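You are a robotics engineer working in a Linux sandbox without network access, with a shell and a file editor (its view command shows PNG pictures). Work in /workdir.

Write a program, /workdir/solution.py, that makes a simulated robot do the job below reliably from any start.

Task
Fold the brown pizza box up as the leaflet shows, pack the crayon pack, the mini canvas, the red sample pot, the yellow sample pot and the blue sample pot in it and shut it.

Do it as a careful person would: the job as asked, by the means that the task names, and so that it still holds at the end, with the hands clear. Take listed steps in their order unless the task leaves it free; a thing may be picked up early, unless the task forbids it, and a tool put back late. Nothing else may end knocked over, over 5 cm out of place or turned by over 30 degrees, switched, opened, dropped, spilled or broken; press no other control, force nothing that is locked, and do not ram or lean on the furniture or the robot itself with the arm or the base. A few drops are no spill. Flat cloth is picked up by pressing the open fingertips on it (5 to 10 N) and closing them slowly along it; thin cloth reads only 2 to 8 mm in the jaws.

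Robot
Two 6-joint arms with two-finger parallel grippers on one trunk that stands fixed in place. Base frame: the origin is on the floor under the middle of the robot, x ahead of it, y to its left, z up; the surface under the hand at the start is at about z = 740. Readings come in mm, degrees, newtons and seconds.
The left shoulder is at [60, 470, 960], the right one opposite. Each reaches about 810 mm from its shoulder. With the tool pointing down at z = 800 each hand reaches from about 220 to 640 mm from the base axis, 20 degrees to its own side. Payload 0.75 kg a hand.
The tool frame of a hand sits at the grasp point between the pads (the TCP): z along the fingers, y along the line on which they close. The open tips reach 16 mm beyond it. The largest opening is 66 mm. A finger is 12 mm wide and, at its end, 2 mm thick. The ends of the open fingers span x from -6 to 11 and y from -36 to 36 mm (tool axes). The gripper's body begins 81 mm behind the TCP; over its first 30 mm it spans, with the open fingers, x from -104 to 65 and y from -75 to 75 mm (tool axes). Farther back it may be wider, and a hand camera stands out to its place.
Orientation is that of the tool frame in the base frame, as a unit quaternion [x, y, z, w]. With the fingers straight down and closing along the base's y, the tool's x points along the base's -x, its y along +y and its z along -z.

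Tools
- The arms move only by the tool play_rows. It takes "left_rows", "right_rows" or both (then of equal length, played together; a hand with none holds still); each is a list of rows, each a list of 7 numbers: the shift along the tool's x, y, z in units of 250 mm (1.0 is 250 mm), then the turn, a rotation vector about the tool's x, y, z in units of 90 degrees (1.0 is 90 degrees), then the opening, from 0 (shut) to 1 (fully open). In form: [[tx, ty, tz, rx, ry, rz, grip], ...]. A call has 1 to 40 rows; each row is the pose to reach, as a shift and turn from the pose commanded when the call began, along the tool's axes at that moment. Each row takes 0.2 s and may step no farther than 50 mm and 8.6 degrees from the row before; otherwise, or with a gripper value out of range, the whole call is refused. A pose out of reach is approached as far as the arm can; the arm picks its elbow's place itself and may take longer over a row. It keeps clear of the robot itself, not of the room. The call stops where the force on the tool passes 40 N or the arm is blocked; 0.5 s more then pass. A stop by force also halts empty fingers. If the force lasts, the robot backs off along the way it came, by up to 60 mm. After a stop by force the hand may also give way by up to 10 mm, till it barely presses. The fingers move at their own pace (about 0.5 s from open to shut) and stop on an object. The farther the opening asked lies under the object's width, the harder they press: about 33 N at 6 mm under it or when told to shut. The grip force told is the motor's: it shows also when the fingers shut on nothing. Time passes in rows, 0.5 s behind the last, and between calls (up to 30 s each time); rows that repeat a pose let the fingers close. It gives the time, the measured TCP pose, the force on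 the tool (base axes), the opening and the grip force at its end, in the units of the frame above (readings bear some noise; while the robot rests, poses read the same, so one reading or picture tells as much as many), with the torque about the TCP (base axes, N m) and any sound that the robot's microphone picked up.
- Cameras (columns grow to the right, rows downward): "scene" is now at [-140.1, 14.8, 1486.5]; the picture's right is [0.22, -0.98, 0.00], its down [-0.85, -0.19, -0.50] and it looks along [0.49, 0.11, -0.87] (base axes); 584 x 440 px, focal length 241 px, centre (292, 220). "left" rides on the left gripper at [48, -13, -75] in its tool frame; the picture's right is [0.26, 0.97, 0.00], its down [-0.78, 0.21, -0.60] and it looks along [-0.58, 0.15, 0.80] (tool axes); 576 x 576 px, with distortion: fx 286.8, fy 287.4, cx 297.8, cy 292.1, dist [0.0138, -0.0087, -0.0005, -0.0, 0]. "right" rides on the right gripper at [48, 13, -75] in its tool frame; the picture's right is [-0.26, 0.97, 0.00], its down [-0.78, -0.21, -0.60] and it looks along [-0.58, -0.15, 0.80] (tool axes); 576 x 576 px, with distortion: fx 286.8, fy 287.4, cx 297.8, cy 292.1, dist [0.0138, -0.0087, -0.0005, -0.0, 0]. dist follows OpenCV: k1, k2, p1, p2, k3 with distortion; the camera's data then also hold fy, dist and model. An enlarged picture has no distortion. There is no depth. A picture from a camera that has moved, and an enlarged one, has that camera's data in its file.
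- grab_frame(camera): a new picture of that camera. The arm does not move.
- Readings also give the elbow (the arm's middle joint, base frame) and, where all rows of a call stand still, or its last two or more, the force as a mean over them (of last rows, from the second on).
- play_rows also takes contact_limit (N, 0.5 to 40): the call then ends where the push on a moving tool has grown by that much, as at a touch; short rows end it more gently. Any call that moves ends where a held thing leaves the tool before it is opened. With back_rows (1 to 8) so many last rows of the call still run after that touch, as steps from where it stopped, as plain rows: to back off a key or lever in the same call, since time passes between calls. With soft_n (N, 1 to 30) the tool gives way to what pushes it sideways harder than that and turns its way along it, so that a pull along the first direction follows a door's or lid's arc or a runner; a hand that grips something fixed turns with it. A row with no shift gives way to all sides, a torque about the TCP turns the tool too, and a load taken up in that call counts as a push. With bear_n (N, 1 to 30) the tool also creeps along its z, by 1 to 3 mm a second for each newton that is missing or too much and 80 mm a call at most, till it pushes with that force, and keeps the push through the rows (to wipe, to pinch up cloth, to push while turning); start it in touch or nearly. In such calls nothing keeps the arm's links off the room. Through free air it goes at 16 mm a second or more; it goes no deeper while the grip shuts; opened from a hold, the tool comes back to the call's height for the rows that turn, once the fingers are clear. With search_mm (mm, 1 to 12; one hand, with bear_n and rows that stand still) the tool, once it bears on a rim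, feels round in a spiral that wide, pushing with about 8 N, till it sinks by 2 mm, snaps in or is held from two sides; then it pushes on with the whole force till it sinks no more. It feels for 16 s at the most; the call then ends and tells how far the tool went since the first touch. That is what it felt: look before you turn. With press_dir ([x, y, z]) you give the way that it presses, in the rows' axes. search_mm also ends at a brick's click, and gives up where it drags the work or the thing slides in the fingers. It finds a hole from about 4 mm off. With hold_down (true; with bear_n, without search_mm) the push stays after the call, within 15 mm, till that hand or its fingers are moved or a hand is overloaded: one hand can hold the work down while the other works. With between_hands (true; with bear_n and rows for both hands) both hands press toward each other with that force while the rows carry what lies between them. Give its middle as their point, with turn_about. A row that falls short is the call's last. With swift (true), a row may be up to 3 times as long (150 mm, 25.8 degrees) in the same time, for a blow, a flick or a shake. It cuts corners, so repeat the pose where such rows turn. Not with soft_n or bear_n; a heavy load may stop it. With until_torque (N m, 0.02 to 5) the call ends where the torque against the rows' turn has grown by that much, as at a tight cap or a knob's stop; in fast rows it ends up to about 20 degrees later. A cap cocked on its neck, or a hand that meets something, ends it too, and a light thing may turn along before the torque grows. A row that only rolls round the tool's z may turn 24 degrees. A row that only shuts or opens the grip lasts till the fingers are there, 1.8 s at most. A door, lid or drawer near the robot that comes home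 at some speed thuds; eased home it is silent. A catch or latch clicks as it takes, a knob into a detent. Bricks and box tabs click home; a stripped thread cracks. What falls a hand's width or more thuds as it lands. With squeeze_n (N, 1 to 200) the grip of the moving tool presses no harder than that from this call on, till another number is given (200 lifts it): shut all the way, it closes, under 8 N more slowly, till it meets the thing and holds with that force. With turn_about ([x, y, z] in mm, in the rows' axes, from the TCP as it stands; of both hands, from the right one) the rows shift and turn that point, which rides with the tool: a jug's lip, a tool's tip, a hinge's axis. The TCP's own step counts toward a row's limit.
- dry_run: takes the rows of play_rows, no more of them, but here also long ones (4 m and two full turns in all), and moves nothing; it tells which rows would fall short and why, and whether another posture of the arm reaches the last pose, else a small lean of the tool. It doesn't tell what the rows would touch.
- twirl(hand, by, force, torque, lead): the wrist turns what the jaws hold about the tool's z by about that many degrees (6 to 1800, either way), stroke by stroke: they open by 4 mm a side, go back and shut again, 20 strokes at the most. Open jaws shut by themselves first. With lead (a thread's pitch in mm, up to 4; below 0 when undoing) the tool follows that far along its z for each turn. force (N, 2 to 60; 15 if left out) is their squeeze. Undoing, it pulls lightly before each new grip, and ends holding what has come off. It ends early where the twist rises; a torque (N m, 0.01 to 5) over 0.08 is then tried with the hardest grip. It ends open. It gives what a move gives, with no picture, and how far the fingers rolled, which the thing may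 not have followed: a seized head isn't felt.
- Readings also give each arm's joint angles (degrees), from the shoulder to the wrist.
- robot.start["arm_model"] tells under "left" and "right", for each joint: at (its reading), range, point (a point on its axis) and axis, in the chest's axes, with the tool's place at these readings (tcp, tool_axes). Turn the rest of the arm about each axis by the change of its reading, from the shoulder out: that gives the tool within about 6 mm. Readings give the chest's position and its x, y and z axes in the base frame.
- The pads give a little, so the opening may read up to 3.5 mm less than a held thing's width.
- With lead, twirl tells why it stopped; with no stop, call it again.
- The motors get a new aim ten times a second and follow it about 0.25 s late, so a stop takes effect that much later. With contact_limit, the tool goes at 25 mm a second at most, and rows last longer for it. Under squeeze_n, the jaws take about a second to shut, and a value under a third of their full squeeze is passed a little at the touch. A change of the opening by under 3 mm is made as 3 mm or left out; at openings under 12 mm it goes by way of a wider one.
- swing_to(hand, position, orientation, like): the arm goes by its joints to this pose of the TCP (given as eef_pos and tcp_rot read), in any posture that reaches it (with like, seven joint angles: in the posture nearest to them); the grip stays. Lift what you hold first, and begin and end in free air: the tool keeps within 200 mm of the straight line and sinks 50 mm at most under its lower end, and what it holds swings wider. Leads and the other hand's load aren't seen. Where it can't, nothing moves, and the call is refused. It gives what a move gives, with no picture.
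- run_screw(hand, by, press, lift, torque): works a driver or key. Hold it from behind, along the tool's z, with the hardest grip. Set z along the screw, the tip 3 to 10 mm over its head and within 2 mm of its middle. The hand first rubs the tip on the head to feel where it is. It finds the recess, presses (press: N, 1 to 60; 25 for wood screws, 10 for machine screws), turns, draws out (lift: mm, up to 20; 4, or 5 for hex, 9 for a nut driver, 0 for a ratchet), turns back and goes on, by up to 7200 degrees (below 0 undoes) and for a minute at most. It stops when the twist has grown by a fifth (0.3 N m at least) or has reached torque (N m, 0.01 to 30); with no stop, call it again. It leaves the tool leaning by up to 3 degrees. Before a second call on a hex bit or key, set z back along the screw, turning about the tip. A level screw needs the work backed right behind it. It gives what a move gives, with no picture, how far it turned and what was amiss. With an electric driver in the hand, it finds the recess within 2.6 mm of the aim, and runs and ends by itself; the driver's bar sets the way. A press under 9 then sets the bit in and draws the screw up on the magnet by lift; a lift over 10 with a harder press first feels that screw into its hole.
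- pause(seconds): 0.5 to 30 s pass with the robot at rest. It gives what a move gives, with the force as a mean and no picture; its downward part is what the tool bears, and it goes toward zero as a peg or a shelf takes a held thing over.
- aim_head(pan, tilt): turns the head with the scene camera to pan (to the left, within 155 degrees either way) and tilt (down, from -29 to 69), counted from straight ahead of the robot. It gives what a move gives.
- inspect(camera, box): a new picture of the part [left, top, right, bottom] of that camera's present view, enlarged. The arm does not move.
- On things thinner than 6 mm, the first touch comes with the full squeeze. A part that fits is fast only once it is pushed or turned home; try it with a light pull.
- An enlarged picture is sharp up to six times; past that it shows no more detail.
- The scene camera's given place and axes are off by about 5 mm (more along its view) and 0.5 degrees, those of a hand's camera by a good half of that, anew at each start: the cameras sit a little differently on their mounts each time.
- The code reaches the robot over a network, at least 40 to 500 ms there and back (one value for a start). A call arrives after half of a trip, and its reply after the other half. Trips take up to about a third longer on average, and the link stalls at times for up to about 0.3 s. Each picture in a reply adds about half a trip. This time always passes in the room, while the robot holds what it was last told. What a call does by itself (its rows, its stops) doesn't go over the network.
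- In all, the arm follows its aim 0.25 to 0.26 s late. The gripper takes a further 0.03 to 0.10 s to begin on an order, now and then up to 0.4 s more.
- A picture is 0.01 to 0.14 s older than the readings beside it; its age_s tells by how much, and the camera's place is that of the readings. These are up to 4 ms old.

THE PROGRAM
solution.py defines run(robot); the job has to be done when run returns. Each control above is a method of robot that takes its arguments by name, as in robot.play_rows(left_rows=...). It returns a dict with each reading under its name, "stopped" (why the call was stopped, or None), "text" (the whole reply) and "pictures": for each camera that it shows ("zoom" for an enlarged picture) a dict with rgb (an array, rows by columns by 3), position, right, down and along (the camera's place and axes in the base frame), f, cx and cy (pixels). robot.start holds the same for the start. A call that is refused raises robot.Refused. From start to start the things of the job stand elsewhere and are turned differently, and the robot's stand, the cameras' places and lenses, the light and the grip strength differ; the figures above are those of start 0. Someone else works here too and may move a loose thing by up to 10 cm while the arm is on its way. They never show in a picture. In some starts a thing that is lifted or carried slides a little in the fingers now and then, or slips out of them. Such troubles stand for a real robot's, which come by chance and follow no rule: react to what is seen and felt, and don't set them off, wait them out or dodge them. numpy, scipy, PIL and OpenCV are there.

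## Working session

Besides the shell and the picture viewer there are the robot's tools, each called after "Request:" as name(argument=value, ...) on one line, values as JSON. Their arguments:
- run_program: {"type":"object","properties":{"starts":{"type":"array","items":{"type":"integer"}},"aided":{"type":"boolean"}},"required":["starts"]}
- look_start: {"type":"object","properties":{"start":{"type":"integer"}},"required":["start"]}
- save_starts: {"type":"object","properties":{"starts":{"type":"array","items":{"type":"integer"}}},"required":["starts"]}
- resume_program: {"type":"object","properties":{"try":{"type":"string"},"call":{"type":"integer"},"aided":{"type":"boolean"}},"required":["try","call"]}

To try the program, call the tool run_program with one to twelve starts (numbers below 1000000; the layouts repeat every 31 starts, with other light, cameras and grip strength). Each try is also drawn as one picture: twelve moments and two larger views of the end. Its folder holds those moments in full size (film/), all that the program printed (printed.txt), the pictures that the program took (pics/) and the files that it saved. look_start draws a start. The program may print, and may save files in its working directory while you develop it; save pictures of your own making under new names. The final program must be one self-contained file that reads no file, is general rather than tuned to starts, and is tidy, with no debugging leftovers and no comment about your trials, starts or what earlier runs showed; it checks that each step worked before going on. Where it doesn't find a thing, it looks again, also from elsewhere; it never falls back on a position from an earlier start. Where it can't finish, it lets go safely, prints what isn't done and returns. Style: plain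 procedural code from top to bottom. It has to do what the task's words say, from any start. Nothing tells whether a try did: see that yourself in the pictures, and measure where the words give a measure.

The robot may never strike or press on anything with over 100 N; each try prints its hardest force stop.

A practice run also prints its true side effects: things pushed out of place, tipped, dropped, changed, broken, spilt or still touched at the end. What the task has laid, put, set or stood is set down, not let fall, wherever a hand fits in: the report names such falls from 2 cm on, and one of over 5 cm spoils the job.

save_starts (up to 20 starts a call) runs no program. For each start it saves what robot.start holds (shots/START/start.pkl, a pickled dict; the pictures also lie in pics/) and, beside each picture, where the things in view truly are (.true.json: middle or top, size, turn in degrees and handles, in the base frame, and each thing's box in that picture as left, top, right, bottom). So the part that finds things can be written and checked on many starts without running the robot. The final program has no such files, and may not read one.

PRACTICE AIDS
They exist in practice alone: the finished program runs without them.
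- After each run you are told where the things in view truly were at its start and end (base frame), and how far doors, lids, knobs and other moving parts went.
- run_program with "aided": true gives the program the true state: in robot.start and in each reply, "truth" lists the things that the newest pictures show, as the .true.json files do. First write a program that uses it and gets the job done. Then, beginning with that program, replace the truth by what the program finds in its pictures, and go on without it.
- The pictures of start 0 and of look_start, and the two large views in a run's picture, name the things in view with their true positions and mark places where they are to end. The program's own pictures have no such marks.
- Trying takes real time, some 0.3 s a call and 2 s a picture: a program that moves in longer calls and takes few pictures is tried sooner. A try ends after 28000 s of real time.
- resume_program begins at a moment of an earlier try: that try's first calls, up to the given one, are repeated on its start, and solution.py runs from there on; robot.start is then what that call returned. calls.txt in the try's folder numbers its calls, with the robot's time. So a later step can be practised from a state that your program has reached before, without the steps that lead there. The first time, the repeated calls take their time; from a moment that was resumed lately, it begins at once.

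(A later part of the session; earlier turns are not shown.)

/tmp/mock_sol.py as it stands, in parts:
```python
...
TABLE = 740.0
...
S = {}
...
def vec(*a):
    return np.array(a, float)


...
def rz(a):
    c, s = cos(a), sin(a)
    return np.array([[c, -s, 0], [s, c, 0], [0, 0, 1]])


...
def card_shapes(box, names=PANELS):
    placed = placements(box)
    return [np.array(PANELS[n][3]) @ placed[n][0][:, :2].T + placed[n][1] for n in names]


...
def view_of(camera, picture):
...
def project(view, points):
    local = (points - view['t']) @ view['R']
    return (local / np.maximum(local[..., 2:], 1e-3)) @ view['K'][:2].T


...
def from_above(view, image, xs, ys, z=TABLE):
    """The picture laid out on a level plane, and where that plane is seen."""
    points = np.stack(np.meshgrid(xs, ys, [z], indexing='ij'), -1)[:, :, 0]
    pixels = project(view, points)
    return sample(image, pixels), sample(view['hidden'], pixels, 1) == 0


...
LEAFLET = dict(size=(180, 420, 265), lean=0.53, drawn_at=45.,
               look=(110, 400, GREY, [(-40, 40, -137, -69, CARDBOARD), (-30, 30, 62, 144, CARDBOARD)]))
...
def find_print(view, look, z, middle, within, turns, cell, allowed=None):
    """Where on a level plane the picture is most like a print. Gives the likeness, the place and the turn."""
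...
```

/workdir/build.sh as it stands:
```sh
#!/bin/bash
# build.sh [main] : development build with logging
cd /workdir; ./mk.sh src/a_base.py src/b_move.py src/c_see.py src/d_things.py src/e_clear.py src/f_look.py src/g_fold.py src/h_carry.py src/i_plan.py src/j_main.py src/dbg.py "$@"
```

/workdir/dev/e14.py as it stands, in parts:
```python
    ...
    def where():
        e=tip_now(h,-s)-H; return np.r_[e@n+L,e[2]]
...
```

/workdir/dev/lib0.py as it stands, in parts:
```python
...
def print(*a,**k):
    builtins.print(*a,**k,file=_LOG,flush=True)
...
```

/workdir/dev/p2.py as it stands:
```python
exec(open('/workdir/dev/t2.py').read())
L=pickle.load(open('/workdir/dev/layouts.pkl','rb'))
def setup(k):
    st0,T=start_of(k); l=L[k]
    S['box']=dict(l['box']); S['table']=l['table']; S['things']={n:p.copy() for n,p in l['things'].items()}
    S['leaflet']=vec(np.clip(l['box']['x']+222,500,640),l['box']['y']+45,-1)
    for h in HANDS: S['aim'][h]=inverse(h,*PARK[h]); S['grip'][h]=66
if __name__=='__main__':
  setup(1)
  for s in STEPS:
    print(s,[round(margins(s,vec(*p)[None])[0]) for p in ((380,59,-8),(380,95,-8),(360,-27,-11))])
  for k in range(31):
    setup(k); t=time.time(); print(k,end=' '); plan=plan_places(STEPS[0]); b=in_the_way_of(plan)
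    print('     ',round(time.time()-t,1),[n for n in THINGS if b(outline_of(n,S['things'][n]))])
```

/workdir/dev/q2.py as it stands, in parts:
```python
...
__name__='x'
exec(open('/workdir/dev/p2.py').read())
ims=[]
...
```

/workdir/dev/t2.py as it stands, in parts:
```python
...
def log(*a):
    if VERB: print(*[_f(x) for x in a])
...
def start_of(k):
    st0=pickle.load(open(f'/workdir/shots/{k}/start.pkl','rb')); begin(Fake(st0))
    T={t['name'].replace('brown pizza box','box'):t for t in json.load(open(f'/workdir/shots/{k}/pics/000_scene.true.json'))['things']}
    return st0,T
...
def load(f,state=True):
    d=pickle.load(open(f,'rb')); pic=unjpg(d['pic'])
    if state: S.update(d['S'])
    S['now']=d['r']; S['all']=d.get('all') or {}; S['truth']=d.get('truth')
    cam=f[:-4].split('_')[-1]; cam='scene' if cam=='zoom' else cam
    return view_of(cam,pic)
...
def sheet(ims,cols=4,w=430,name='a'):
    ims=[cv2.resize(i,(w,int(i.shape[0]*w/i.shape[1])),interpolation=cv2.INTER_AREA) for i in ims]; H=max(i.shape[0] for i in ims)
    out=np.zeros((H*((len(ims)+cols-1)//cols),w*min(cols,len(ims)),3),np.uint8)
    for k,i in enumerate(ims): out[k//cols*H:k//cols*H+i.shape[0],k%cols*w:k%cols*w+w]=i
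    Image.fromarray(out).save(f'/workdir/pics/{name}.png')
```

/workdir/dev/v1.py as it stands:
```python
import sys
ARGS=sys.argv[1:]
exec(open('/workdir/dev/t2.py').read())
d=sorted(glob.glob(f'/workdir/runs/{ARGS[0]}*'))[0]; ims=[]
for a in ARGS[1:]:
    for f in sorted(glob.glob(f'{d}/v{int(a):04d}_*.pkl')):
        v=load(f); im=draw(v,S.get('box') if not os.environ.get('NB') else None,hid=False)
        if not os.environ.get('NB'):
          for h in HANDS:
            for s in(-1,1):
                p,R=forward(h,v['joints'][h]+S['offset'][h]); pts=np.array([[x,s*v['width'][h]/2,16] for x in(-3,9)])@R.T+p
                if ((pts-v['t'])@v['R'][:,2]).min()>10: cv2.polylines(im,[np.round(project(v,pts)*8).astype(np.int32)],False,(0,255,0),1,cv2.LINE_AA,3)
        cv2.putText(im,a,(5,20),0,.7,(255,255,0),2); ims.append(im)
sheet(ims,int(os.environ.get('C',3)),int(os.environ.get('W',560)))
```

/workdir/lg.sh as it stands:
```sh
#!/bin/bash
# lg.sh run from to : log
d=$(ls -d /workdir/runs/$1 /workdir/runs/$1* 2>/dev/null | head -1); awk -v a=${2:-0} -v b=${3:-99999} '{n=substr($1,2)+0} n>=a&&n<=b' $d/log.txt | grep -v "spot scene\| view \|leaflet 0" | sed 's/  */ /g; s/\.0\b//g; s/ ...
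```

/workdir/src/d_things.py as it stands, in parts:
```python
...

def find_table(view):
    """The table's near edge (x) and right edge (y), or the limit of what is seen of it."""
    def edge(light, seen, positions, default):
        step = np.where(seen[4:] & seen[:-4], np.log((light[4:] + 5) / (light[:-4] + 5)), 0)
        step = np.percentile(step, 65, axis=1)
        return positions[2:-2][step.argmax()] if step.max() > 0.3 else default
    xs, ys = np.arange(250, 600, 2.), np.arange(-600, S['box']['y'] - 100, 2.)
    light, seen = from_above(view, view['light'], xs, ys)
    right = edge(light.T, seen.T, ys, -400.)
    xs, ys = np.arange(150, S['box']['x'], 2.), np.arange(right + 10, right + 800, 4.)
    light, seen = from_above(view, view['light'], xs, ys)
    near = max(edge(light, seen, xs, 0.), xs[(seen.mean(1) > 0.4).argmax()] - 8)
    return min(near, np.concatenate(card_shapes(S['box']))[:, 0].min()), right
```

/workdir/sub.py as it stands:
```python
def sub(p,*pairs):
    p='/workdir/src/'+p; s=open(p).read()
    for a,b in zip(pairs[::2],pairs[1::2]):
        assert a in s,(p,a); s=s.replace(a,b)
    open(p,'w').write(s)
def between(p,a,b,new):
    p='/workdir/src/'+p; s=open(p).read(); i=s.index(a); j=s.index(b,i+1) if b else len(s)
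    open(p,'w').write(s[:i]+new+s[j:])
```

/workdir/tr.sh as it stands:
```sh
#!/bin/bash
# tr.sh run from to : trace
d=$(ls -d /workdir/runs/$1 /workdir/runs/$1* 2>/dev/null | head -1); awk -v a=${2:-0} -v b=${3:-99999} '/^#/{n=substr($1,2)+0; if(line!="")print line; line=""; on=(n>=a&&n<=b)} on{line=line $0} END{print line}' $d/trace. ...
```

View /workdir/pics/a.png

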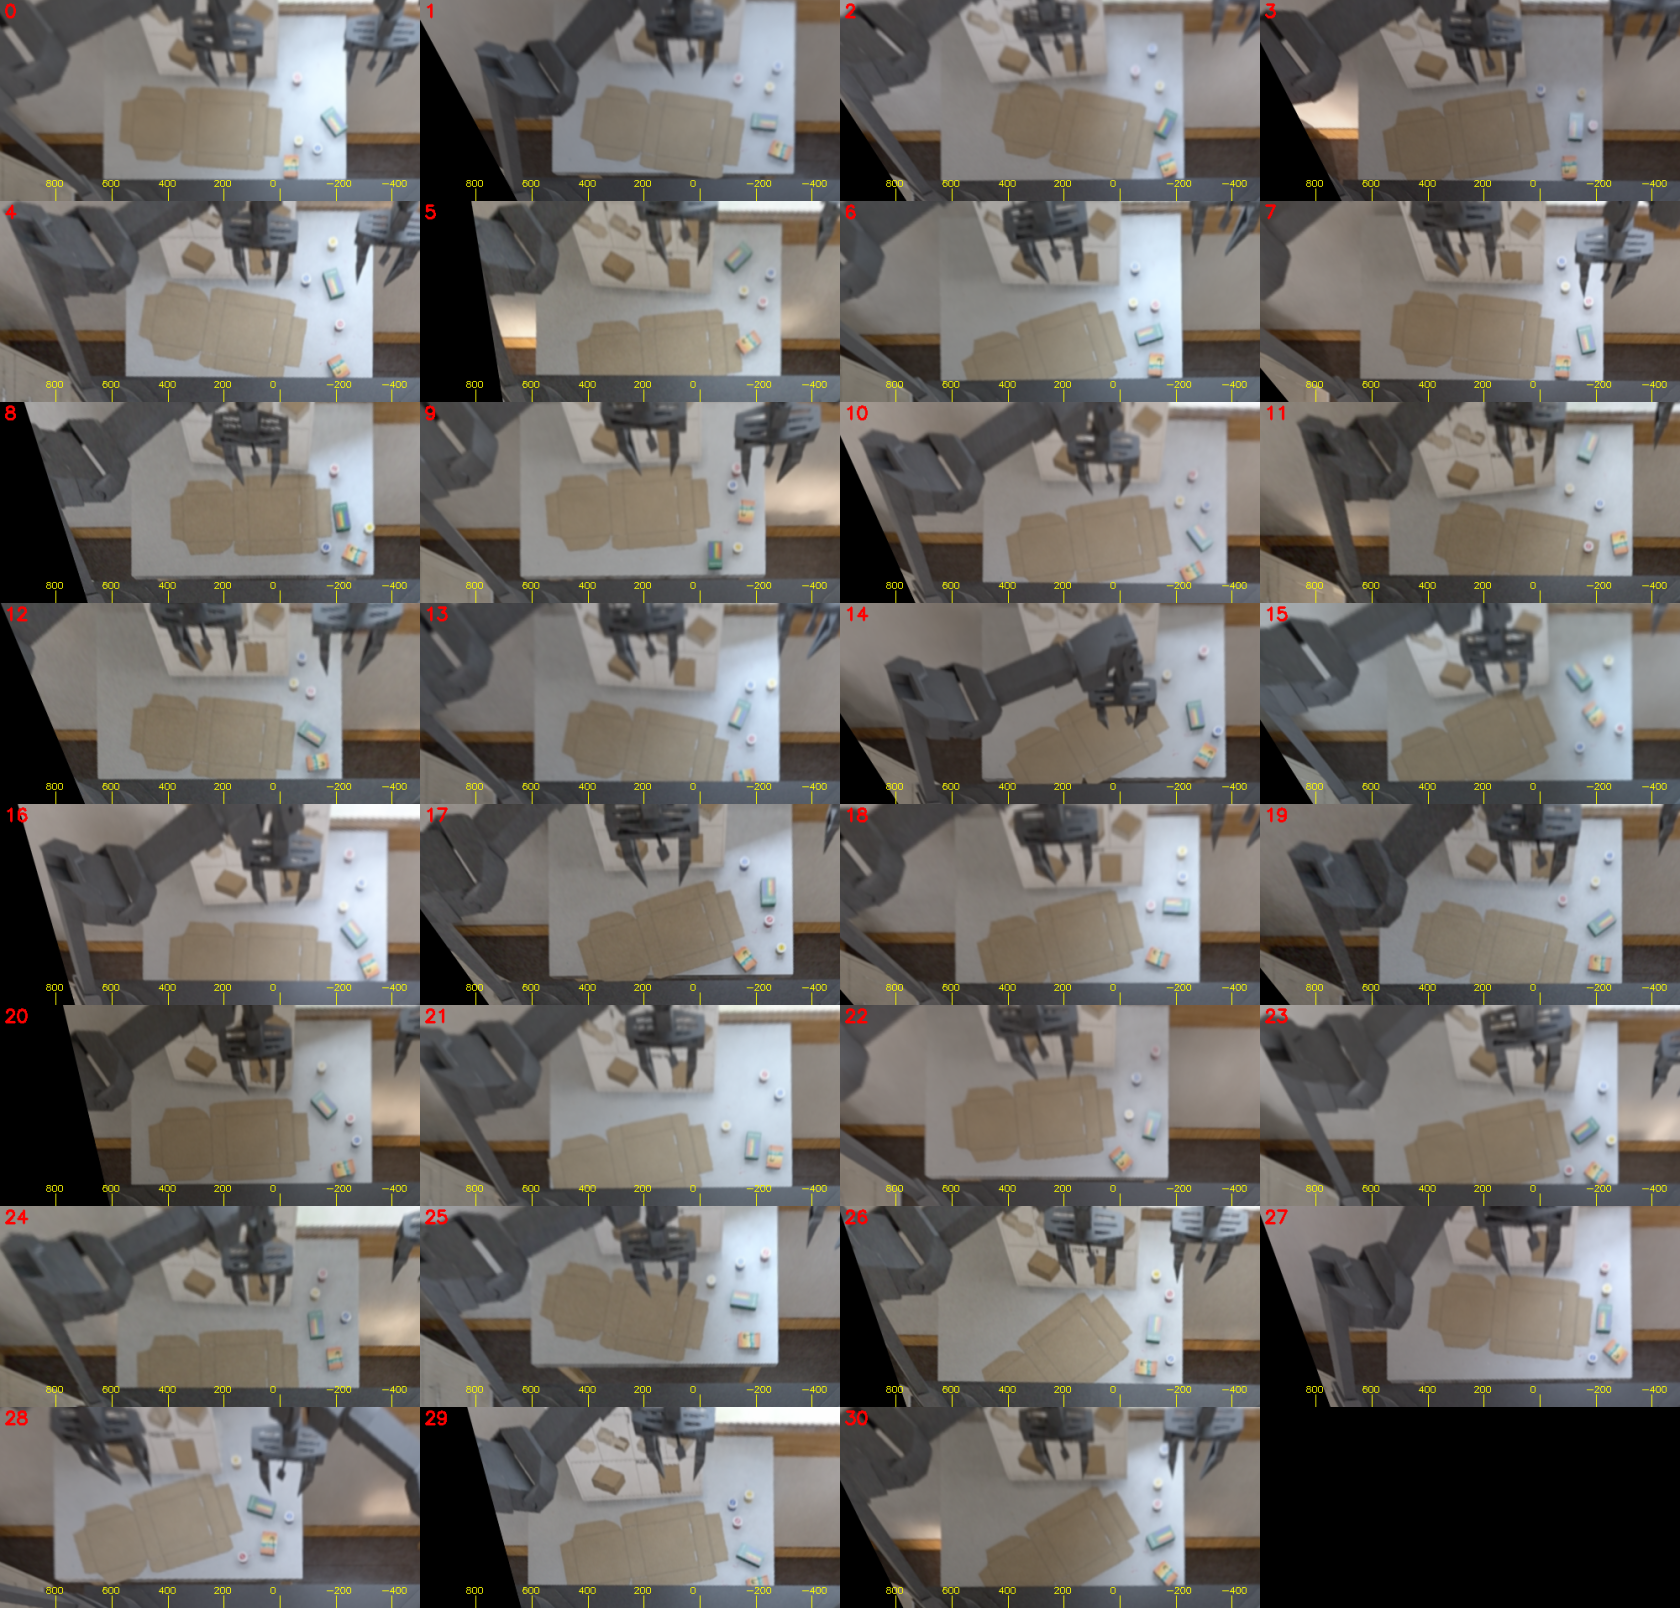

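```bash
cd /workdir && X="plan\|pin \|travel"; for a in "0 129 165" "8 240 309" "9 210 254" "9 328 426" "4 275 382" "13 309 413"; do set -- $a; echo "== $a"; X="$X" W=170 ./lg.sh 084_start$1 $2 $3 | grep -v "see .*\]$"; done
```

```text
== 0 129 165
#129 322s STEP near side
#140 357s feel [-4 3] [-1.7 3] [-1.6 2.9]
#144 362s see [395.8 89.3 -3.8] 0.9 [3.8 -1.7 -0.8] {near side=(0 3.5)}
#145 362s STEP near side
#150 377s feel [-5 2.8] [-1.8 2.9] [-1.4 2.9]
#154 383s see [396 89 -4] 0.97 [4 -2 -0] {near side=(24.9 28.6)}
#164 406s see [396.6 88.7 -4.3] 0.89 [3.6 -1.3 -0.3] {near side=(87.9 88.9)}
#165 406s STEP far be
== 8 240 309
#240 528s STEP front
#252 561s feel [-5.9 2.1] [-2 1.8] [-0.6 1.8] [-0.4 1.8]
#256 566s see [395.6 74.6 -2.4] 0.91 [-3.4 3.6 0.6] {front=(27.6 1.8)}
#261 579s see [395.4 73.3 -2.5] 0.77 [-3.6 2.3 0.5] {front=(27.3 1.8)}
#263 583s see [396.8 71.8 -2.5] 0.76 [-3.2 1.8 0.5] {front=(27 2.3)}
#274 603s see [396.6 71.8 -2.4] 0.97 [-3.4 1.8 0.6] {front=(3.3 2.3)}
#275 603s STEP front
#286 631s feel [-4.1 2.1] [-0.7 2] [-0.4 2]
#290 636s see [396.6 72.7 -1.7] 0.93 [-3.4 2.7 0.3] {front=(27.3 14.3)}
#295 649s see [396 72 -1.8] 0.8 [-3 2 0.2] {front=(26.3 14.3)}
#297 653s see [397.2 70.1 -1.8] 0.8 [-3.8 2.1 0.2] {front=(25.1 14.5)}
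#308 673s see [397.3 71.1 -1.7] 0.99 [-3.7 3.1 0.3] {front=(43.4 42.5)}
#309 673s STEP roll
== 9 210 254
#210 500s STEP front
#221 534s feel [-4.6 0.6] [-1.5 0.5] [-1.1 0.5]
#225 539s see [409.4 91.8 -7.8] 0.94 [-4.6 -3.2 0.2] {front=(3.9 6.1)}
#226 539s STEP front
#231 553s feel [-4.2 1.4] [-0.8 0.4] [-0.6 0.4]
#235 558s see [409.1 91.9 -6.4] 0.93 [-4.9 -3.1 0.6] {front=(27 19.1)}
#240 572s see [408.6 92.3 -6.5] 0.78 [-5.4 -2.7 0.5] {front=(25.3 19.1)}
#253 597s see [410.3 90.6 -6.5] 0.99 [-4.7 -2.4 0.5] {front=(45.3 44.2)}
#254 597s STEP roll
== 9 328 426
#328 746s STEP far wing
#338 775s feel [-2.8 1.7] [-2 1.7] [-1.8 1.8]
#342 780s see [350.2 -33.1 -11.2] 0.92 [-4.8 -3.1 -0.2] {far wing=(13.5 17.2)}
#350 799s see [350.2 -33.6 -11.4] 0.94 [-4.8 -2.6 -0.4] {far wing=(94.7 96.5)}
#351 799s STEP near wing
#362 830s feel [-6.1 1] [-0.9 1.9] [-0.7 1.6]
#366 834s see [349.8 -34.1 -11.4] 0.97 [-5.2 -3.1 -0.4] {near wing=(2.2 0.2)}
#367 834s STEP near wing
#372 847s feel [-5.3 1] [-0.1 1.2] [0.5 0.7]
#376 852s see [349.5 -34.5 -11.5] 0.96 [-5.5 -3.5 0.5] {near wing=(0.55 0.6)}
#377 852s STEP near wing
#382 865s feel [-6.6 1.1] [-0.8 1.6] [-0.3 0.9]
#386 870s see [349.1 -34.6 -11.8] 0.96 [-4.9 -3.6 0.2] {near wing=(0 1.2)}
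#387 870s STEP near wing
#392 883s feel [-5.5 1] [-0.9 0.3] [-0.5 1.1]
#396 888s see [349 -34.6 -11.8] 0.93 [-5 -3.6 0.2] {near wing=(26.4 25.6)}
#406 910s see [348.8 -35 -12] 0.98 [-5.2 -3 0] {near wing=(96 96.7)}
#407 910s STEP flap
#413 925s feel [-4.5 -0] [-4 0.2] [-2.3 0.1] [-2 0.1]
#417 930s see [348.8 -34.7 -11.9] 0.92 [-5.2 -2.7 0.1] {flap=(13.6 12.2)}
#425 949s see [348.7 -34.7 -11.9] 0.99 [-5.3 -2.7 0.1] {flap=(58.7 59.4)}
#426 949s STEP back
== 4 275 382
#275 667s STEP far wing
#285 696s feel [-3.2 1] [-2.1 1.3] [-2 1.4]
#289 701s see [369.8 -35.9 -5.4] 0.97 [-4.2 1.1 -0.4] {far wing=(26.2 27.3)}
#297 720s see [369.8 -36 -5.4] 0.98 [-4.2 1 -0.4] {far wing=(95.4 94.8)}
#298 720s STEP near wing
#309 752s feel [-5.9 0.5] [-0.4 1] [-0 0.9]
#313 757s see [369.5 -36.7 -5.5] 0.93 [-4.5 0.3 0.5] {near wing=(0 3.6)}
#314 757s STEP near wing
#319 770s feel [-5.9 0.9] [-0.6 1.2] [-0.3 0.8]
#323 776s see [369.1 -37.1 -5.8] 0.95 [-3.9 0.9 0.2] {near wing=(23.6 26.9)}
#333 798s see [368.9 -37 -5.7] 0.99 [-4.1 1 0.3] {near wing=(97.5 97.1)}
#334 798s STEP flap
#339 813s feel [-4.4 -0.6] [-1.8 -0.2] [-1.4 -0.4]
#343 818s see [368.9 -36.6 -5.8] 0.91 [-4.1 1.4 0.2] {flap=(11.7 11.5)}
#353 839s see [368.8 -36.9 -5.8] 0.98 [-4.2 1.1 0.2] {flap=(58.8 59.8)}
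#354 839s STEP back
#372 885s see [368 -37.9 -5.7] 0.97 [-4 1.1 0.3] {back=(16.7 0) near wing=(95.4 89.9)}
#381 918s see [368 -37.7 -5.9] 0.94 [-4 1.3 0.1] {back=(25.8 27.3) lid=(0 -1.4)}
#382 918s STEP pack
== 13 309 413
#309 804s STEP far wing
#319 836s feel [-2.4 3.2] [-0.5 3.4] [-0.1 3.5]
#323 841s see [350 -32.4 -8.9] 0.93 [6 0.6 0.1] {far wing=(27.2 16.6)}
#331 863s see [350 -32.8 -8.9] 0.97 [6 0.2 0.1] {far wing=(97.7 97.2)}
#332 863s STEP near wing
#343 898s feel [-5.9 1.4] [-2.7 1.4] [-2.4 1.4]
#347 903s see [349.6 -32.6 -9] 0.87 [6.6 0.4 -0] {near wing=(3.7 7.8)}
#348 903s STEP near wing
#353 919s feel [-6.1 1.4] [-1.8 1.7] [-1.5 1.6]
#357 924s see [349.2 -32.9 -9.2] 0.94 [6.2 0.1 -0.2] {near wing=(27.6 29.7)}
#366 948s see [349 -33 -9.3] 0.98 [6 0 -0.3] {near wing=(97.7 98.7)}
#367 948s STEP flap
#372 965s feel [-4.6 1.9] [0.3 2.1] [0.6 2]
#376 970s see [348.9 -33.4 -9.3] 0.97 [5.9 -0.4 -0.3] {flap=(10.9 8.8)}
#384 991s see [348.8 -33.7 -9.3] 0.96 [5.8 -0.7 -0.3] {flap=(59.1 57.2)}
#385 991s STEP back
#403 1041s see [348.7 -35.5 -9.5] 0.96 [6.7 0.5 0.5] {back=(17.1 -0) near wing=(97.1 90.3)}
#412 1076s see [346.9 -37.3 -9.4] 0.95 [5.9 -0.3 0.6] {back=(25.8 27) lid=(0 -1.5)}
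#413 1076s STEP pack
```

```bash
cd /workdir && ./tr.sh 084_start9 359 396 | cut -c1-170; echo; ./tr.sh 084_start8 248 256 | cut -c1-170;  ./tr.sh 084_start8 283 290 | cut -c1-170; ./tr.sh 084_start0 137 154 | cut -c1-170
```

```text
#359 travel {y=-31} l tip [-104.5 213.7 75.6] err [-1.2 1.5 1.5] F [-1.7 2.2 -0.4] g 66
#360 lift_by_edge l tip [-104.8 213.7 5.1] err [-1.6 1.5 2] F [-2.7 2.5 8.9] g 66
#361 lift_by_edge l tip [-99.6 215.3 6.3] err [5.1 1.6 1.2] F [-2.9 0.6 -0.9] g 66
#362 lift_by_edge l tip [-99.4 215.7 5.8] err [0.3 0.4 -0.5] F [-9.3 0.8 -0.3] g 66
#363 lift_by_edge l tip [-75.4 219 41.7] err [2 3.3 -2.2] F [-0.9 1.4 -0.8] g 66
#364 lift_by_edge l tip [-101.2 218.5 80.3] err [-0.8 -0.5 -1.4] F [2 -1 -1] g 66
#369 travel l tip [-102.4 210.9 75.1] err [0.8 -1.3 1] F [2 -0.2 -0.8] g 66
#370 lift_by_edge l tip [-104 212.7 5.2] err [-0.8 0.5 2.1] F [-1.3 1.3 11.4] g 66
#371 lift_by_edge l tip [-98.8 214.2 5.6] err [5.2 1.5 0.4] F [-2.4 0.9 0.6] g 66
#372 lift_by_edge {yaw=-12} l tip [-98.2 214.7 5.1] err [0.6 0.5 -0.5] F [-9.9 1.6 7.1] g 66
#373 lift_by_edge l tip [-74.5 219.3 40.3] err [1.7 4.6 -3] F [0.5 -0.7 -1.1] g 66
#374 lift_by_edge l tip [-100.3 219.4 79.1] err [-0.8 0.1 -1.2] F [0.9 -1.3 -1.4] g 66
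#378 insp observe {x=354}
#379 travel l tip [-105.4 212.1 74.1] err [-2.2 -0.1 0] F [-0 1 -0.5] g 66
#380 lift_by_edge l tip [-105.3 212.4 5.1] err [-2.1 0.2 2] F [-5.7 3.1 12.9] g 66
#381 lift_by_edge l tip [-99.5 214.3 5.9] err [5.8 1.9 0.8] F [-3.2 0.3 0] g 66
#382 lift_by_edge l tip [-99 214.6 5.2] err [0.5 0.3 -0.7] F [-9.3 -1.4 -0.1] g 66
#383 lift_by_edge l tip [-75.2 217.6 40.6] err [1.9 3 -2.7] F [-0.6 0.1 -0.6] g 66
#384 lift_by_edge l tip [-100.6 217.5 80.8] err [-0.4 -0.1 0.2] F [-1.8 -0.3 -2.2] g 66
#389 travel l tip [-104.7 212.3 74.1] err [-1.5 0.1 -0] F [-1.2 0.8 -0.5] g 66
#390 lift_by_edge l tip [-104.2 212.1 5.1] err [-1 -0.1 2] F [-4.6 2.2 11.5] g 66
#391 lift_by_edge l tip [-99.7 212.7 4.6] err [4.5 0.6 -0.5] F [-5.1 3 10.4] g 66
#392 lift_by_edge l tip [-99.3 213.1 5.4] err [0.4 0.4 0.9] F [-10.2 1.6 2.5] g 66
#393 lift_by_edge {near wing=56.8} l tip [-79.6 214.7 39.9] err [-2.3 1.6 -3.6] F [-3.5 -0.7 0.8] g 66
#394 lift_by_edge {near wing=25.6} l tip [-106.7 215 79.8] err [-2.1 0.2 -0.1] F [-0.1 -0 -0.6] g 66


#248 travel {yaw=-3} r tip [-64.4 -126.7 77] err [-1 -0.3 2] F [-0.8 -2.1 0] g 65.7
#249 lift_by_edge r tip [-64.8 -127.7 7.1] err [-1.4 -1.3 3] F [-0.6 -2.1 5.3] g 66
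#250 lift_by_edge r tip [-60.8 -130 6.8] err [4 -2.3 -0.3] F [-6.5 2.2 6.8] g 66
#251 lift_by_edge r tip [-59.3 -130.5 6.7] err [1.4 -0.5 -0.1] F [-6.7 1.5 1.7] g 66
#252 lift_by_edge r tip [-59.1 -130.8 6.6] err [0.3 -0.2 -0.1] F [-8.8 0.8 3.2] g 66
#253 lift_by_edge r tip [-44.2 -118.1 48] err [14.9 -3.3 6.4] F [-1.5 -1.2 -1.4] g 65.7
#254 lift_by_edge r tip [-67.6 -118.3 90] err [1.6 -0.1 1.9] F [0.8 -0.3 -0.9] g 65.7

#283 travel r tip [-62.7 -126.7 76.8] err [0.6 -0.3 1.7] F [-0.8 -0.8 -2] g 65.7
#284 lift_by_edge {y=70} r tip [-63.2 -127.8 7.2] err [0.2 -1.4 3.2] F [0.2 -0.7 12.4] g 65.7
#285 lift_by_edge r tip [-59.5 -129.7 7.1] err [3.7 -1.9 -0.1] F [-6.4 2 3.8] g 66
#286 lift_by_edge r tip [-59 -130.2 6.9] err [0.5 -0.5 -0.2] F [-11.1 -1.7 5.1] g 66
#287 lift_by_edge {front=41.9 yaw=-2} r tip [-57.5 -119 38.8] err [1.5 -4.8 -3.1] F [-10.2 -4.7 -0.6] g 66
#288 lift_by_edge {front=14.3} r tip [-82.7 -118.7 80.7] err [-0.1 0.3 1.9] F [0.5 -0.8 -0.3] g 65.7

#137 travel l tip [-116 9.7 75.4] err [-2 2.6 1.5] F [-1.5 1.5 -0.5] g 65.9
#138 lift_by_edge l tip [-113.6 8.1 6.9] err [0.4 0.9 4] F [-2.5 4.1 14.8] g 65.9
#139 lift_by_edge l tip [-111.2 9.4 6.6] err [2.4 1.3 -0.2] F [-7.5 -2 3.6] g 65.9
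#140 lift_by_edge l tip [-111 9.5 6.5] err [0.2 0.2 -0.1] F [-9.9 -0.8 0.7] g 65.9
#141 lift_by_edge {near side=3.5} l tip [-82 15.5 47.4] err [3.3 6 -3.6] F [0.6 -0.6 0] g 65.9
#142 lift_by_edge l tip [-105.5 16 88.1] err [1.5 0.5 0.7] F [1.7 -2.5 -0.9] g 65.9
#147 travel l tip [-113 7 74.7] err [1 -0.2 0.9] F [0.1 -0.4 -0.3] g 65.9
#148 lift_by_edge l tip [-114.6 9.3 6.7] err [-0.6 2.1 3.8] F [-4.2 7.5 18.1] g 65.9
#149 lift_by_edge l tip [-111.3 11.4 6.6] err [3.3 2.2 -0.1] F [-6.9 -2.5 2.1] g 65.9
#150 lift_by_edge l tip [-110.9 12 6.3] err [0.5 0.6 -0.2] F [-13.3 -0.5 5.3] g 65.9
#151 lift_by_edge {near side=61.6 yaw=-4} l tip [-84.3 14.7 48.1] err [0.9 2.7 -2.7] F [-2.9 -0.6 -0.2] g 65.9
#152 lift_by_edge {near side=28.6} l tip [-109.8 17 89.4] err [-0.5 2.3 1.3] F [-1.9 3.9 -1.7] g 65.9
```

```bash
cd /workdir && sed -n 1,302p src/c_see.py | grep -v '^$' | sed -n 40,300p; sed -n 384,410p src/c_see.py; C=4 W=420 python3 dev/v1.py 084_start8 255 256 261 290
```

```text
                outward.append(np.cross(b - a, UP) / length)
    return np.array(points), np.array(outward)
RIMS = {name: rim_points(panel[3]) for name, panel in PANELS.items()}
OWNER = np.concatenate([[name] * len(RIMS[name][0]) for name in PANELS])
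BOUNDS = {name: ConvexHull(panel[3]).equations for name, panel in PANELS.items()}
def with_children(names):
    family = list(names)
    for name, panel in PANELS.items():
        if panel[0] in family:
            family.append(name)
    return family
def placements(box):
    """Axes and origin that take each panel from the flat blank to its place. The box is a dict of its
    x, y and yaw and of the angles of its creases."""
    placed = {'base': (rz(box['yaw']), vec(box['x'], box['y'], TABLE + CARD / 2))}
    for name, (parent, point, way, _) in list(PANELS.items())[1:]:
        R, t = placed[parent]
        if box.get(name):
            bend, point = turn(vec(way[1], -way[0], 0) * box[name]), vec(*point, 0)
            R, t = R @ bend, t + R @ (point - bend @ point)
        placed[name] = R, t
    return placed
def at_box(point):
    box = S['box']
    return rz(box['yaw']) @ vec(*point) + [box['x'], box['y'], TABLE]
def in_box(points):
    box = S['box']
    return (points - [box['x'], box['y'], TABLE]) @ rz(box['yaw'])
def card_shapes(box, names=PANELS):
    placed = placements(box)
    return [np.array(PANELS[n][3]) @ placed[n][0][:, :2].T + placed[n][1] for n in names]
# ---------------------------------------------------------------- pictures
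DECK = (175., 836.)
def block(xs, ys, zs):
    return np.array([(x, y, z) for x in xs for y in ys for z in zs], float)
BODY = [block((-24, 26), (-77, 77), (-72, -102)), block((20, 66), (-28, 28), (-68, -96)),
        block((-112, -20), (-28, 28), (-88, -142)), block((-38, 38), (-36, 36), (-100, -230))]
FINGER = np.r_[block((-4, 10), (0, 3), (16,)), block((-27, 32), (2, 26), (-46,)), block((-22, 24), (3, 29), (-75,))]
def hand_shapes(p, R, width):
    """Convex pieces that hold the two fingers and the gripper's body."""
    fingers = [(FINGER + [0, width / 2, 0]) * [1, s, 1] for s in (-1, 1)]
    return [piece @ R.T + p for piece in fingers + BODY]
def arm_shapes(hand, q, width):
    points, axes, p, R = chain(hand, q)
    ball = np.r_[26 * block((-1, 1), (-1, 1), (-1, 1)), 45 * np.eye(3), -45 * np.eye(3)]
    return hand_shapes(p, R, width) + [np.r_[a + ball, b + ball] for a, b in ((points[0], points[2]), (points[2], points[3]))]
def colour_of(picture):
    """The picture as a pinhole camera takes it, and that camera's matrix."""
    K = np.array([[picture['f'], 0, picture['cx']], [0, picture.get('fy', picture['f']), picture['cy']], [0, 0, 1]])
    rgb = np.asarray(picture['rgb'], np.float32)
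    if 'dist' in picture:
        maps = cv2.initUndistortRectifyMap(K, np.asarray(picture['dist'], float), None, K, rgb.shape[1::-1], cv2.CV_32FC1)
        rgb = cv2.remap(rgb, *maps, cv2.INTER_LINEAR, borderMode=cv2.BORDER_REPLICATE)
    return cv2.GaussianBlur(rgb, (0, 0), 0.8), K
def view_of(camera, picture):
    rgb, K = colour_of(picture)
    U, _, V = np.linalg.svd(np.c_[picture['right'], picture['down'], picture['along']])
    view = dict(camera=camera, rgb=rgb, K=K, brown=(rgb[..., 0] - rgb[..., 2]) / (rgb.sum(2) + 30), light=rgb.mean(2),
                given=(U @ V, np.array(picture['position'], float)),
                joints={h: read_joints(h) for h in HANDS}, width={h: opening(h) for h in HANDS})
    if camera in HANDS:
        p, R = forward(camera, view['joints'][camera])
        view['given'] = R.T @ view['given'][0], R.T @ (view['given'][1] - p)
    locate(view, S['offset'], S['mount'])
    view['hidden'] = hidden_in(view)
    return view
def locate(view, offset, mount):
    """Put the view's camera where the calibration has it."""
    camera = view['camera']
    R, t = view['given']
    R, t = R @ turn(mount[camera][:3]), t + mount[camera][3:]
    if camera in HANDS:
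        p, Q = forward(camera, view['joints'][camera] + offset[camera])
        R, t = Q @ R, p + Q @ t
    view['R'], view['t'] = R, t
def project(view, points):
    local = (points - view['t']) @ view['R']
    return (local / np.maximum(local[..., 2:], 1e-3)) @ view['K'][:2].T
def rays_through(view, pixels):
    return np.c_[pixels, np.ones(len(pixels))] @ np.linalg.inv(view['K']).T @ view['R'].T
def on_level(view, pixels, z):
    """Where the rays through these pixels meet a level plane."""
    rays = rays_through(view, pixels)
    return view['t'] + rays * (z - view['t'][2]) / np.minimum(rays[:, 2:], -1e-3)
def paint(view, shapes, solid=False, shrink=1):
    """Mask of flat outlines, or of the hulls of point sets."""
    rows, columns = view['light'].shape
    mask = np.zeros((rows // shrink, columns // shrink), np.uint8)
    for shape in shapes:
        depth = (shape - view['t']) @ view['R'][:, 2] - 8
        if depth.min() < 0:
            count = len(shape)
            pairs = [(i, j) for i in range(count) for j in range(count)] if solid else [(i, (i + 1) % count) for i in range(count)]
            kept = []
            for i, j in pairs:
                if depth[i] >= 0:
                    kept.append(shape[i])
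                if depth[i] * depth[j] < 0:
                    kept.append(shape[i] + (shape[j] - shape[i]) * depth[i] / (depth[i] - depth[j]))
            if not kept:
                continue
            shape = np.array(kept)
        outline = np.round(((project(view, shape) + 0.5) / shrink - 0.5) * 8).astype(np.int32)
        cv2.fillPoly(mask, [cv2.convexHull(outline) if solid else outline], 1, shift=3)
    return mask
def hidden_in(view):
    """Where the robot's own parts may hide the table."""
    shapes = [block((-100, DECK[0]), (-700, 700), (DECK[1], DECK[1] - 30))]
    for h in HANDS:
        pieces = arm_shapes(h, view['joints'][h] + S['offset'][h], view['width'][h])
        shapes += pieces[:2] if h == view['camera'] else pieces
    size = 17 if view['camera'] in HANDS else int(view['K'][0, 0] / 130) * 2 + 3
    return cv2.dilate(paint(view, shapes, True), np.ones((size, size), np.uint8))
def sample(image, pixels, outside=None):
    x, y = pixels[..., 0].astype(np.float32), pixels[..., 1].astype(np.float32)
    if outside is None:
        return cv2.remap(image, x, y, cv2.INTER_LINEAR, borderMode=cv2.BORDER_REPLICATE)
    return cv2.remap(image, x, y, cv2.INTER_NEAREST, borderMode=cv2.BORDER_CONSTANT, borderValue=outside)
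def rim_in_place(box):
    """The rim points of all panels, with the outward direction and the panel's normal at each."""
    placed = placements(box)
    points = np.concatenate([RIMS[n][0] @ R.T + t for n, (R, t) in placed.items()])
    outward = np.concatenate([RIMS[n][1] @ R.T for n, (R, t) in placed.items()])
    normal = np.concatenate([np.tile(R[:, 2], (len(RIMS[n][0]), 1)) for n, (R, t) in placed.items()])
    return points + 0.3 * outward, outward, normal
def first_hit(view, box, pixels):
    """Depth and normal of the nearest panel behind each pixel."""
    rays = rays_through(view, pixels)
    depth, normal = np.full(len(rays), np.inf), np.zeros((len(rays), 3))
    for name, (R, t) in placements(box).items():
        eye, way = (view['t'] - t) @ R, rays @ R
        far = -eye[2] / (way[:, 2] + 1e-12)
        flat = eye[:2] + far[:, None] * way[:, :2]
        hit = (far > 0) & (far < depth) & (flat @ BOUNDS[name][:, :2].T < -BOUNDS[name][:, 2]).all(1)
        depth[hit], normal[hit] = far[hit], R[:, 2]
    return depth, normal
def edge_profiles(view, box, reach):
    """For each rim point that should show as an edge, how much of an edge the picture has across it, up to
    reach pixels to either side. Against the table the card is browner; against itself it is shaded differently."""
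    points, outward, normal = rim_in_place(box)
    at = project(view, points)
    along = project(view, points + 0.3 * np.cross(normal, outward)) - at
    length = norm(along, axis=1)
    across = along[:, ::-1] * [1, -1] / (length[:, None] + 1e-9)
    across *= np.sign(((project(view, points + 0.3 * outward) - at) * across).sum(1))[:, None]
    shift = normal * CARD / 2 * np.sign(((project(view, points + normal) - at) * across).sum(1))[:, None]
    at = project(view, points + shift)
    around = at[:, None] + across[:, None] * vec(0, 3, 6, -3)[:, None]
    own_depth = (points - view['t']) @ view['R'][:, 2]
    index = np.flatnonzero((sample(view['hidden'], around, 1) == 0).all(1) & (own_depth > 30))
    depth, behind = first_hit(view, box, around[index].reshape(-1, 2))
    depth, behind = depth.reshape(-1, 4), behind.reshape(-1, 4, 3)
    outline = np.isinf(depth[:, 1:3]).all(1)
    inner = np.isfinite(depth[:, 1:3]).all(1) & (abs((behind[:, 1] * behind[:, 3]).sum(1)) < 0.9)
    shows = (depth[:, 0] > own_depth[index] - 4) & np.isfinite(depth[:, 3]) & (outline | inner)
    index, outline = index[shows], outline[shows]
    steps = np.arange(-reach - 1.5, reach + 1.6, 0.5)
    strength = np.zeros((len(index), len(steps) - 6))
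    if len(index):
        line = at[index, None] + across[index, None] * steps[:, None]
        brown, light, hidden = sample(view['brown'], line), sample(view['light'], line), sample(view['hidden'], line, 1)
        browner = (brown[:, :-6] - brown[:, 6:]) * (light[:, 6:] > 0.6 * light[:, :-6]) / 0.07
        shaded = abs(np.log((light[:, :-6] + 5) / (light[:, 6:] + 5))) / 0.2
        strength = np.where(outline[:, None], browner, shaded) * (hidden[:, :-6] + hidden[:, 6:] == 0)
    return dict(index=index, outline=outline, shift=shift[index], at=at[index], across=across[index],
                span=np.minimum(length[index] * 13, 6), steps=steps[3:-3], strength=strength)
def match_edges(view, box, reach, among=None):
    """Find the card's edges near the expected ones. Gives the rim points' numbers, their shifts to the face that
    makes the edge, the pixels found and the directions searched, scaled by their weight."""
    e = edge_profiles(view, box, reach)
    wanted = np.ones(len(e['index']), bool) if among is None else among[e['index']]
    view['expected'] = (wanted & e['outline']).sum()
    strength = e['strength']
    best, peak = strength.argmax(1), strength.max(1)
    weight = np.clip(strength - 0.6 * peak[:, None], 0, None) * (abs(np.arange(len(e['steps'])) - best[:, None]) < 5)
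    found = e['at'] + e['across'] * ((weight * e['steps']).sum(1) / (weight.sum(1) + 1e-9))[:, None]
    good = wanted & (peak > 0.5)
    return e['index'][good], e['shift'][good], found[good], (e['across'] * np.where(e['outline'], 1, 0.4)[:, None])[good]
def misfit(view, points, match):
    index, shift, found, across = match
    return ((project(view, points[index] + shift) - found) * across).sum(1)
def solve(residuals, x, prior, spread, scale, rounds=3):
    """Robust least squares with a prior. Gives the solution, its covariance and the residuals."""
    x = np.array(x, float)
    for k in range(rounds):
        r = residuals(x)
        if k == 0:
            J = np.array([(residuals(x + step) - r) / 0.01 for step in 0.01 * np.eye(len(x))]).T
        weight = 1 / (1 + (r / scale) ** 2) ** 2 / (2 * scale) ** 2
        information = J.T @ (J * weight[:, None]) + np.diag(1 / spread ** 2)
        x -= np.linalg.solve(information, J.T @ (weight * r) + (x - prior) / spread ** 2)
    return x, np.linalg.inv(information), residuals(x)
GRID = 4.
GRID_X, GRID_Y = np.arange(-150, 1100, GRID), np.arange(-650, 1100, GRID)
POSE = ('x', 'y', 'yaw')
        box = dict(box, **dict(zip(names, x)))
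        matches = [match_edges(view, box, reach * (1 if view['camera'] == 'scene' else 1.5), among) for view in views]
        x, covariance, r = solve(residuals, x, prior, vec(*spreads.values()), max(0.8, reach / 3))
    on_outline = np.concatenate([norm(match[3], axis=1) > 0.7 for match in matches])
    share = (on_outline & (abs(r) < 2)).sum() / max(30, sum(view['expected'] for view in views))
    return dict(box, **dict(zip(names, x))), share, np.sqrt(np.diag(covariance))


def agreement(views, box):
    total = 0
    for view in views:
        e = edge_profiles(view, box, 1.5 if view['camera'] == 'scene' else 3)
        total += (e['span'] * (np.clip(e['strength'].max(1), 0, 1) - np.where(e['outline'], 0.55, 0.4))).sum()
    return total


def measure_box(views, box, loose, stray):
    if stray:
        box = search_card(views[0], box, range(-int(4 + stray / 6), int(5 + stray / 6), 2), stray, 0.8)
    place = dict(x=10., y=10., yaw=3.)
    box = fit_box(views, box, place, (8, 5, 3), ~np.isin(OWNER, with_children(loose)))[0]
    for name in loose * min(2, len(loose)):
        box[name] = max(np.arange(0, 125, 2.5), key=lambda angle: agreement(views, dict(box, **{name: angle})))
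    bent = {name: 2. for name in PANELS if box.get(name)}
    return fit_box(views, box, dict(place, **bent), (4, 3, 3))
```

View /workdir/pics/a.png

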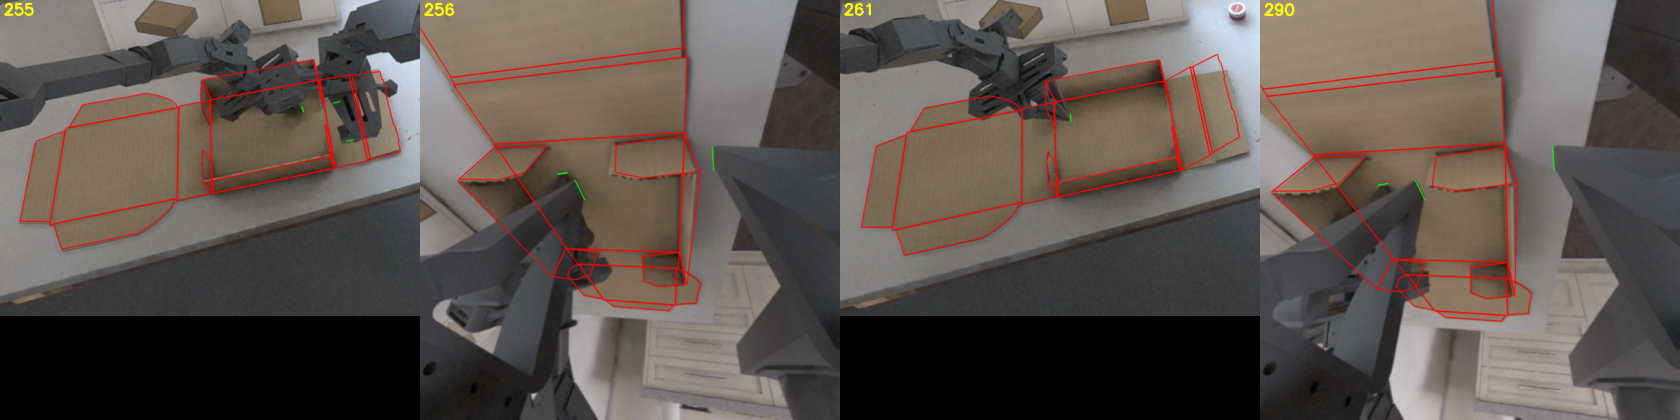

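```bash
cd /workdir && cat sub.py && python3 - <<'E'
exec(open('/workdir/sub.py').read())
between('src/d_things.py','def find_table(view):','\x00','') if False else None
s=open('src/d_things.py').read()
i=s.index('def find_table(view):')
s=s[:i]+'''def find_table(view):
    """The table's near edge (x) and its right and left edges (y), or the limits of what is known of it."""
    def edge(light, seen, positions, default):
        step = np.where(seen[4:] & seen[:-4], np.log((light[4:] + 5) / (light[:-4] + 5)), np.nan)
        step = vec(*[np.nanpercentile(row, 65) if np.isfinite(row).sum() > 20 else 0 for row in step])
        return positions[2:-2][step.argmax()] if step.max() > 0.3 else default
    card, xs, ends = np.concatenate(card_shapes(S['box'])), np.arange(250, 520, 2.), []
    for way, default in ((-1, card[:, 1].min() - 150), (1, card[:, 1].max())):
        ys = S['box']['y'] + way * np.arange(650, 100, -2.)
        light, seen = from_above(view, view['light'], xs, ys)
        ends.append(edge(light.T, seen.T, ys, default))
    xs, ys = np.arange(150, S['box']['x'], 2.), np.arange(ends[0] + 10, ends[1] - 10, 4.)
    light, seen = from_above(view, view['light'], xs, ys)
    near = max(edge(light, seen, xs, 0.), xs[(seen.mean(1) > 0.4).argmax()] - 8)
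    return (min(near, card[:, 0].min()), *ends)
'''
open('src/d_things.py','w').write(s)
E
./build.sh; cat > dev/q3.py <<'E'
import sys
exec(open('/workdir/dev/t2.py').read())
seen=set()
for d in sorted(glob.glob('/workdir/runs/0[678]*start*'))[::-1]:
    k=d.split('start')[1]
    try: ls=[l for l in open(d+'/log.txt') if ' room ' in l]
    except: continue
    if k in seen or not ls: continue
    seen.add(k); out=[]
    for l in ls:
        n=int(l.split()[0][1:]); f=glob.glob(f'{d}/v{n:04d}_*.pkl')
        if not f: continue
        st0,T=start_of(0); v=load(f[0]); t=find_table(v); out.append((np.round(t),round(t[2]-t[1]),l.split('room')[1].split(')')[0]))
    print(k,*out)
E
python3 dev/q3.py
```

```text
def sub(p,*pairs):
    p='/workdir/src/'+p; s=open(p).read()
    for a,b in zip(pairs[::2],pairs[1::2]):
        assert a in s,(p,a); s=s.replace(a,b)
    open(p,'w').write(s)
def between(p,a,b,new):
    p='/workdir/src/'+p; s=open(p).read(); i=s.index(a); j=s.index(b,i+1) if b else len(s)
    open(p,'w').write(s[:i]+new+s[j:])
9 (array([ 240., -233.,  643.]), 876, ' (240.0 -232.0') (array([ 238., -233.,  637.]), 870, ' (238.0 -232.0')
8 (array([ 240., -333.,  531.]), 864, ' (240.0 -334.0') (array([ 238., -327.,  541.]), 868, ' (238.0 -328.0')
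4 (array([ 224., -329.,  553.]), 882, ' (224.0 -330.0') (array([ 210., -329.,  541.]), 870, ' (210.5 -328.0')
22 (array([ 236., -172.,  696.]), 868, ' (244.0 -172.0') (array([ 242., -181.,  689.]), 870, ' (242.0 -182.0')
13 (array([ 158., -282.,  592.]), 874, ' (157.7 -282.0') (array([ 160., -279.,  591.]), 870, ' (160.3 -278.0')
0 (array([ 226., -235.,  631.]), 866, ' (226.0 -236.0') (array([ 224., -231.,  639.]), 870, ' (224.0 -230.0')
15 (array([ 130., -330.,  544.]), 874, ' (129.7 -328.0') (array([ 132., -328.,  542.]), 870, ' (132.1 -330.0')
1 (array([ 218., -336.,  530.]), 866, ' (217.6 -336.0') (array([ 224., -327.,  543.]), 870, ' (224.5 -328.0')
```

```bash
cd /workdir && cat > dev/q4.py <<'E'
import sys
__name__='x'
exec(open('/workdir/dev/p2.py').read())
known={0:(598,228,-3),4:(565,171,-.5),8:(630,118,-5),9:(636,205,-1),13:(557,159,-4),22:(646,225,-3.5),1:(640,92,0),15:(543,179,7),16:(500,66,-2.5),28:(624,421,0)}
ims=[]
for k in range(31):
    best=None
    for kk in (k,k+31):
        st0,T=start_of(kk); v=view_of('scene',st0['pictures']['scene']); v['hidden']*=0
        z=TABLE+45; sc,at,yaw=find_print(v,LEAFLET['look'],z,(600,L[k]['table'][1]+455),100,np.arange(-10,11,2.),4)
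        if best is None or sc>best[0]: best=sc,vec(*(at-rz(yaw)[:2,0]*45*.53),yaw+1.5),v
    lf=vec(*known[k]) if k in known else best[1]; L[k]['leaflet']=lf; v=best[2]
    print(k,round(best[0],2),best[1].round(),known.get(k,''),end=' | ')
    xs,ys=np.arange(860,340,-3.),np.arange(750,-250,-3.)
    g=np.stack(np.meshgrid(xs,ys,[TABLE],indexing='ij'),-1)[:,:,0]; px=project(v,g).astype(np.float32)
    im=cv2.remap((255*(np.clip(v['rgb'],0,255)/255)**.6).astype(np.uint8),px[...,0],px[...,1],cv2.INTER_LINEAR)
    P=np.array([[0,-210,0],[0,210,0]])@rz(lf[2]).T+[*lf[:2],0]
    cv2.polylines(im,[np.c_[(750-P[:,1])/3,(860-P[:,0])/3].astype(np.int32)],False,(255,0,0))
    cv2.putText(im,str(k),(5,20),0,.7,(255,0,0),2); ims.append(im)
sheet(ims,6,260)
pickle.dump(L,open('/workdir/dev/layouts3.pkl','wb'))
E
python3 dev/q4.py
```

```text
0 0.73 [577. 230.  -6.] (598, 228, -3) | 1 0.68 [623.  79.  -6.] (640, 92, 0) | 2 0.8 [579. 254.   4.]  | 3 0.8 [580. 242.   4.]  | 4 0.91 [578. 166.  -0.] (565, 171, -0.5) | 5 0.9 [544. 175.  -4.]  | 6 0.85 [563. 202.  -0.]  | 7 0.71 [560. 201.   2.]  | 8 0.81 [621. 127.  -4.] (630, 118, -5) | 9 0.75 [644. 222.  -2.] (636, 205, -1) | 10 0.55 [564.  80.  -6.]  | 11 0.91 [538. 157.   6.]  | 12 0.89 [604. 173.   2.]  | 13 0.83 [548. 159.  -0.] (557, 159, -4) | 14 0.67 [632.  93.   2.]  | 15 0.89 [539. 167.   8.] (543, 179, 7) | 16 0.8 [512.  67.   2.] (500, 66, -2.5) | 17 0.73 [608. 131.   2.]  | 18 0.83 [551. 125.  -0.]  | 19 0.81 [586. 100.  -4.]  | 20 0.88 [590. 169.  -6.]  | 21 0.84 [547. 163.  -2.]  | 22 0.88 [645. 236.  -2.] (646, 225, -3.5) | 23 0.8 [585.  90.  -8.]  | 24 0.9 [550. 190.  -4.]  | 25 0.54 [646. 104.  12.]  | 26 0.75 [564. 156.  -4.]  | 27 0.68 [637. 108.  -8.]  | 28 0.84 [612. 407.   2.] (624, 421, 0) | 29 0.88 [532. 205.   2.]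  | 30 0.77 [596. 187.   2.]  | 
```

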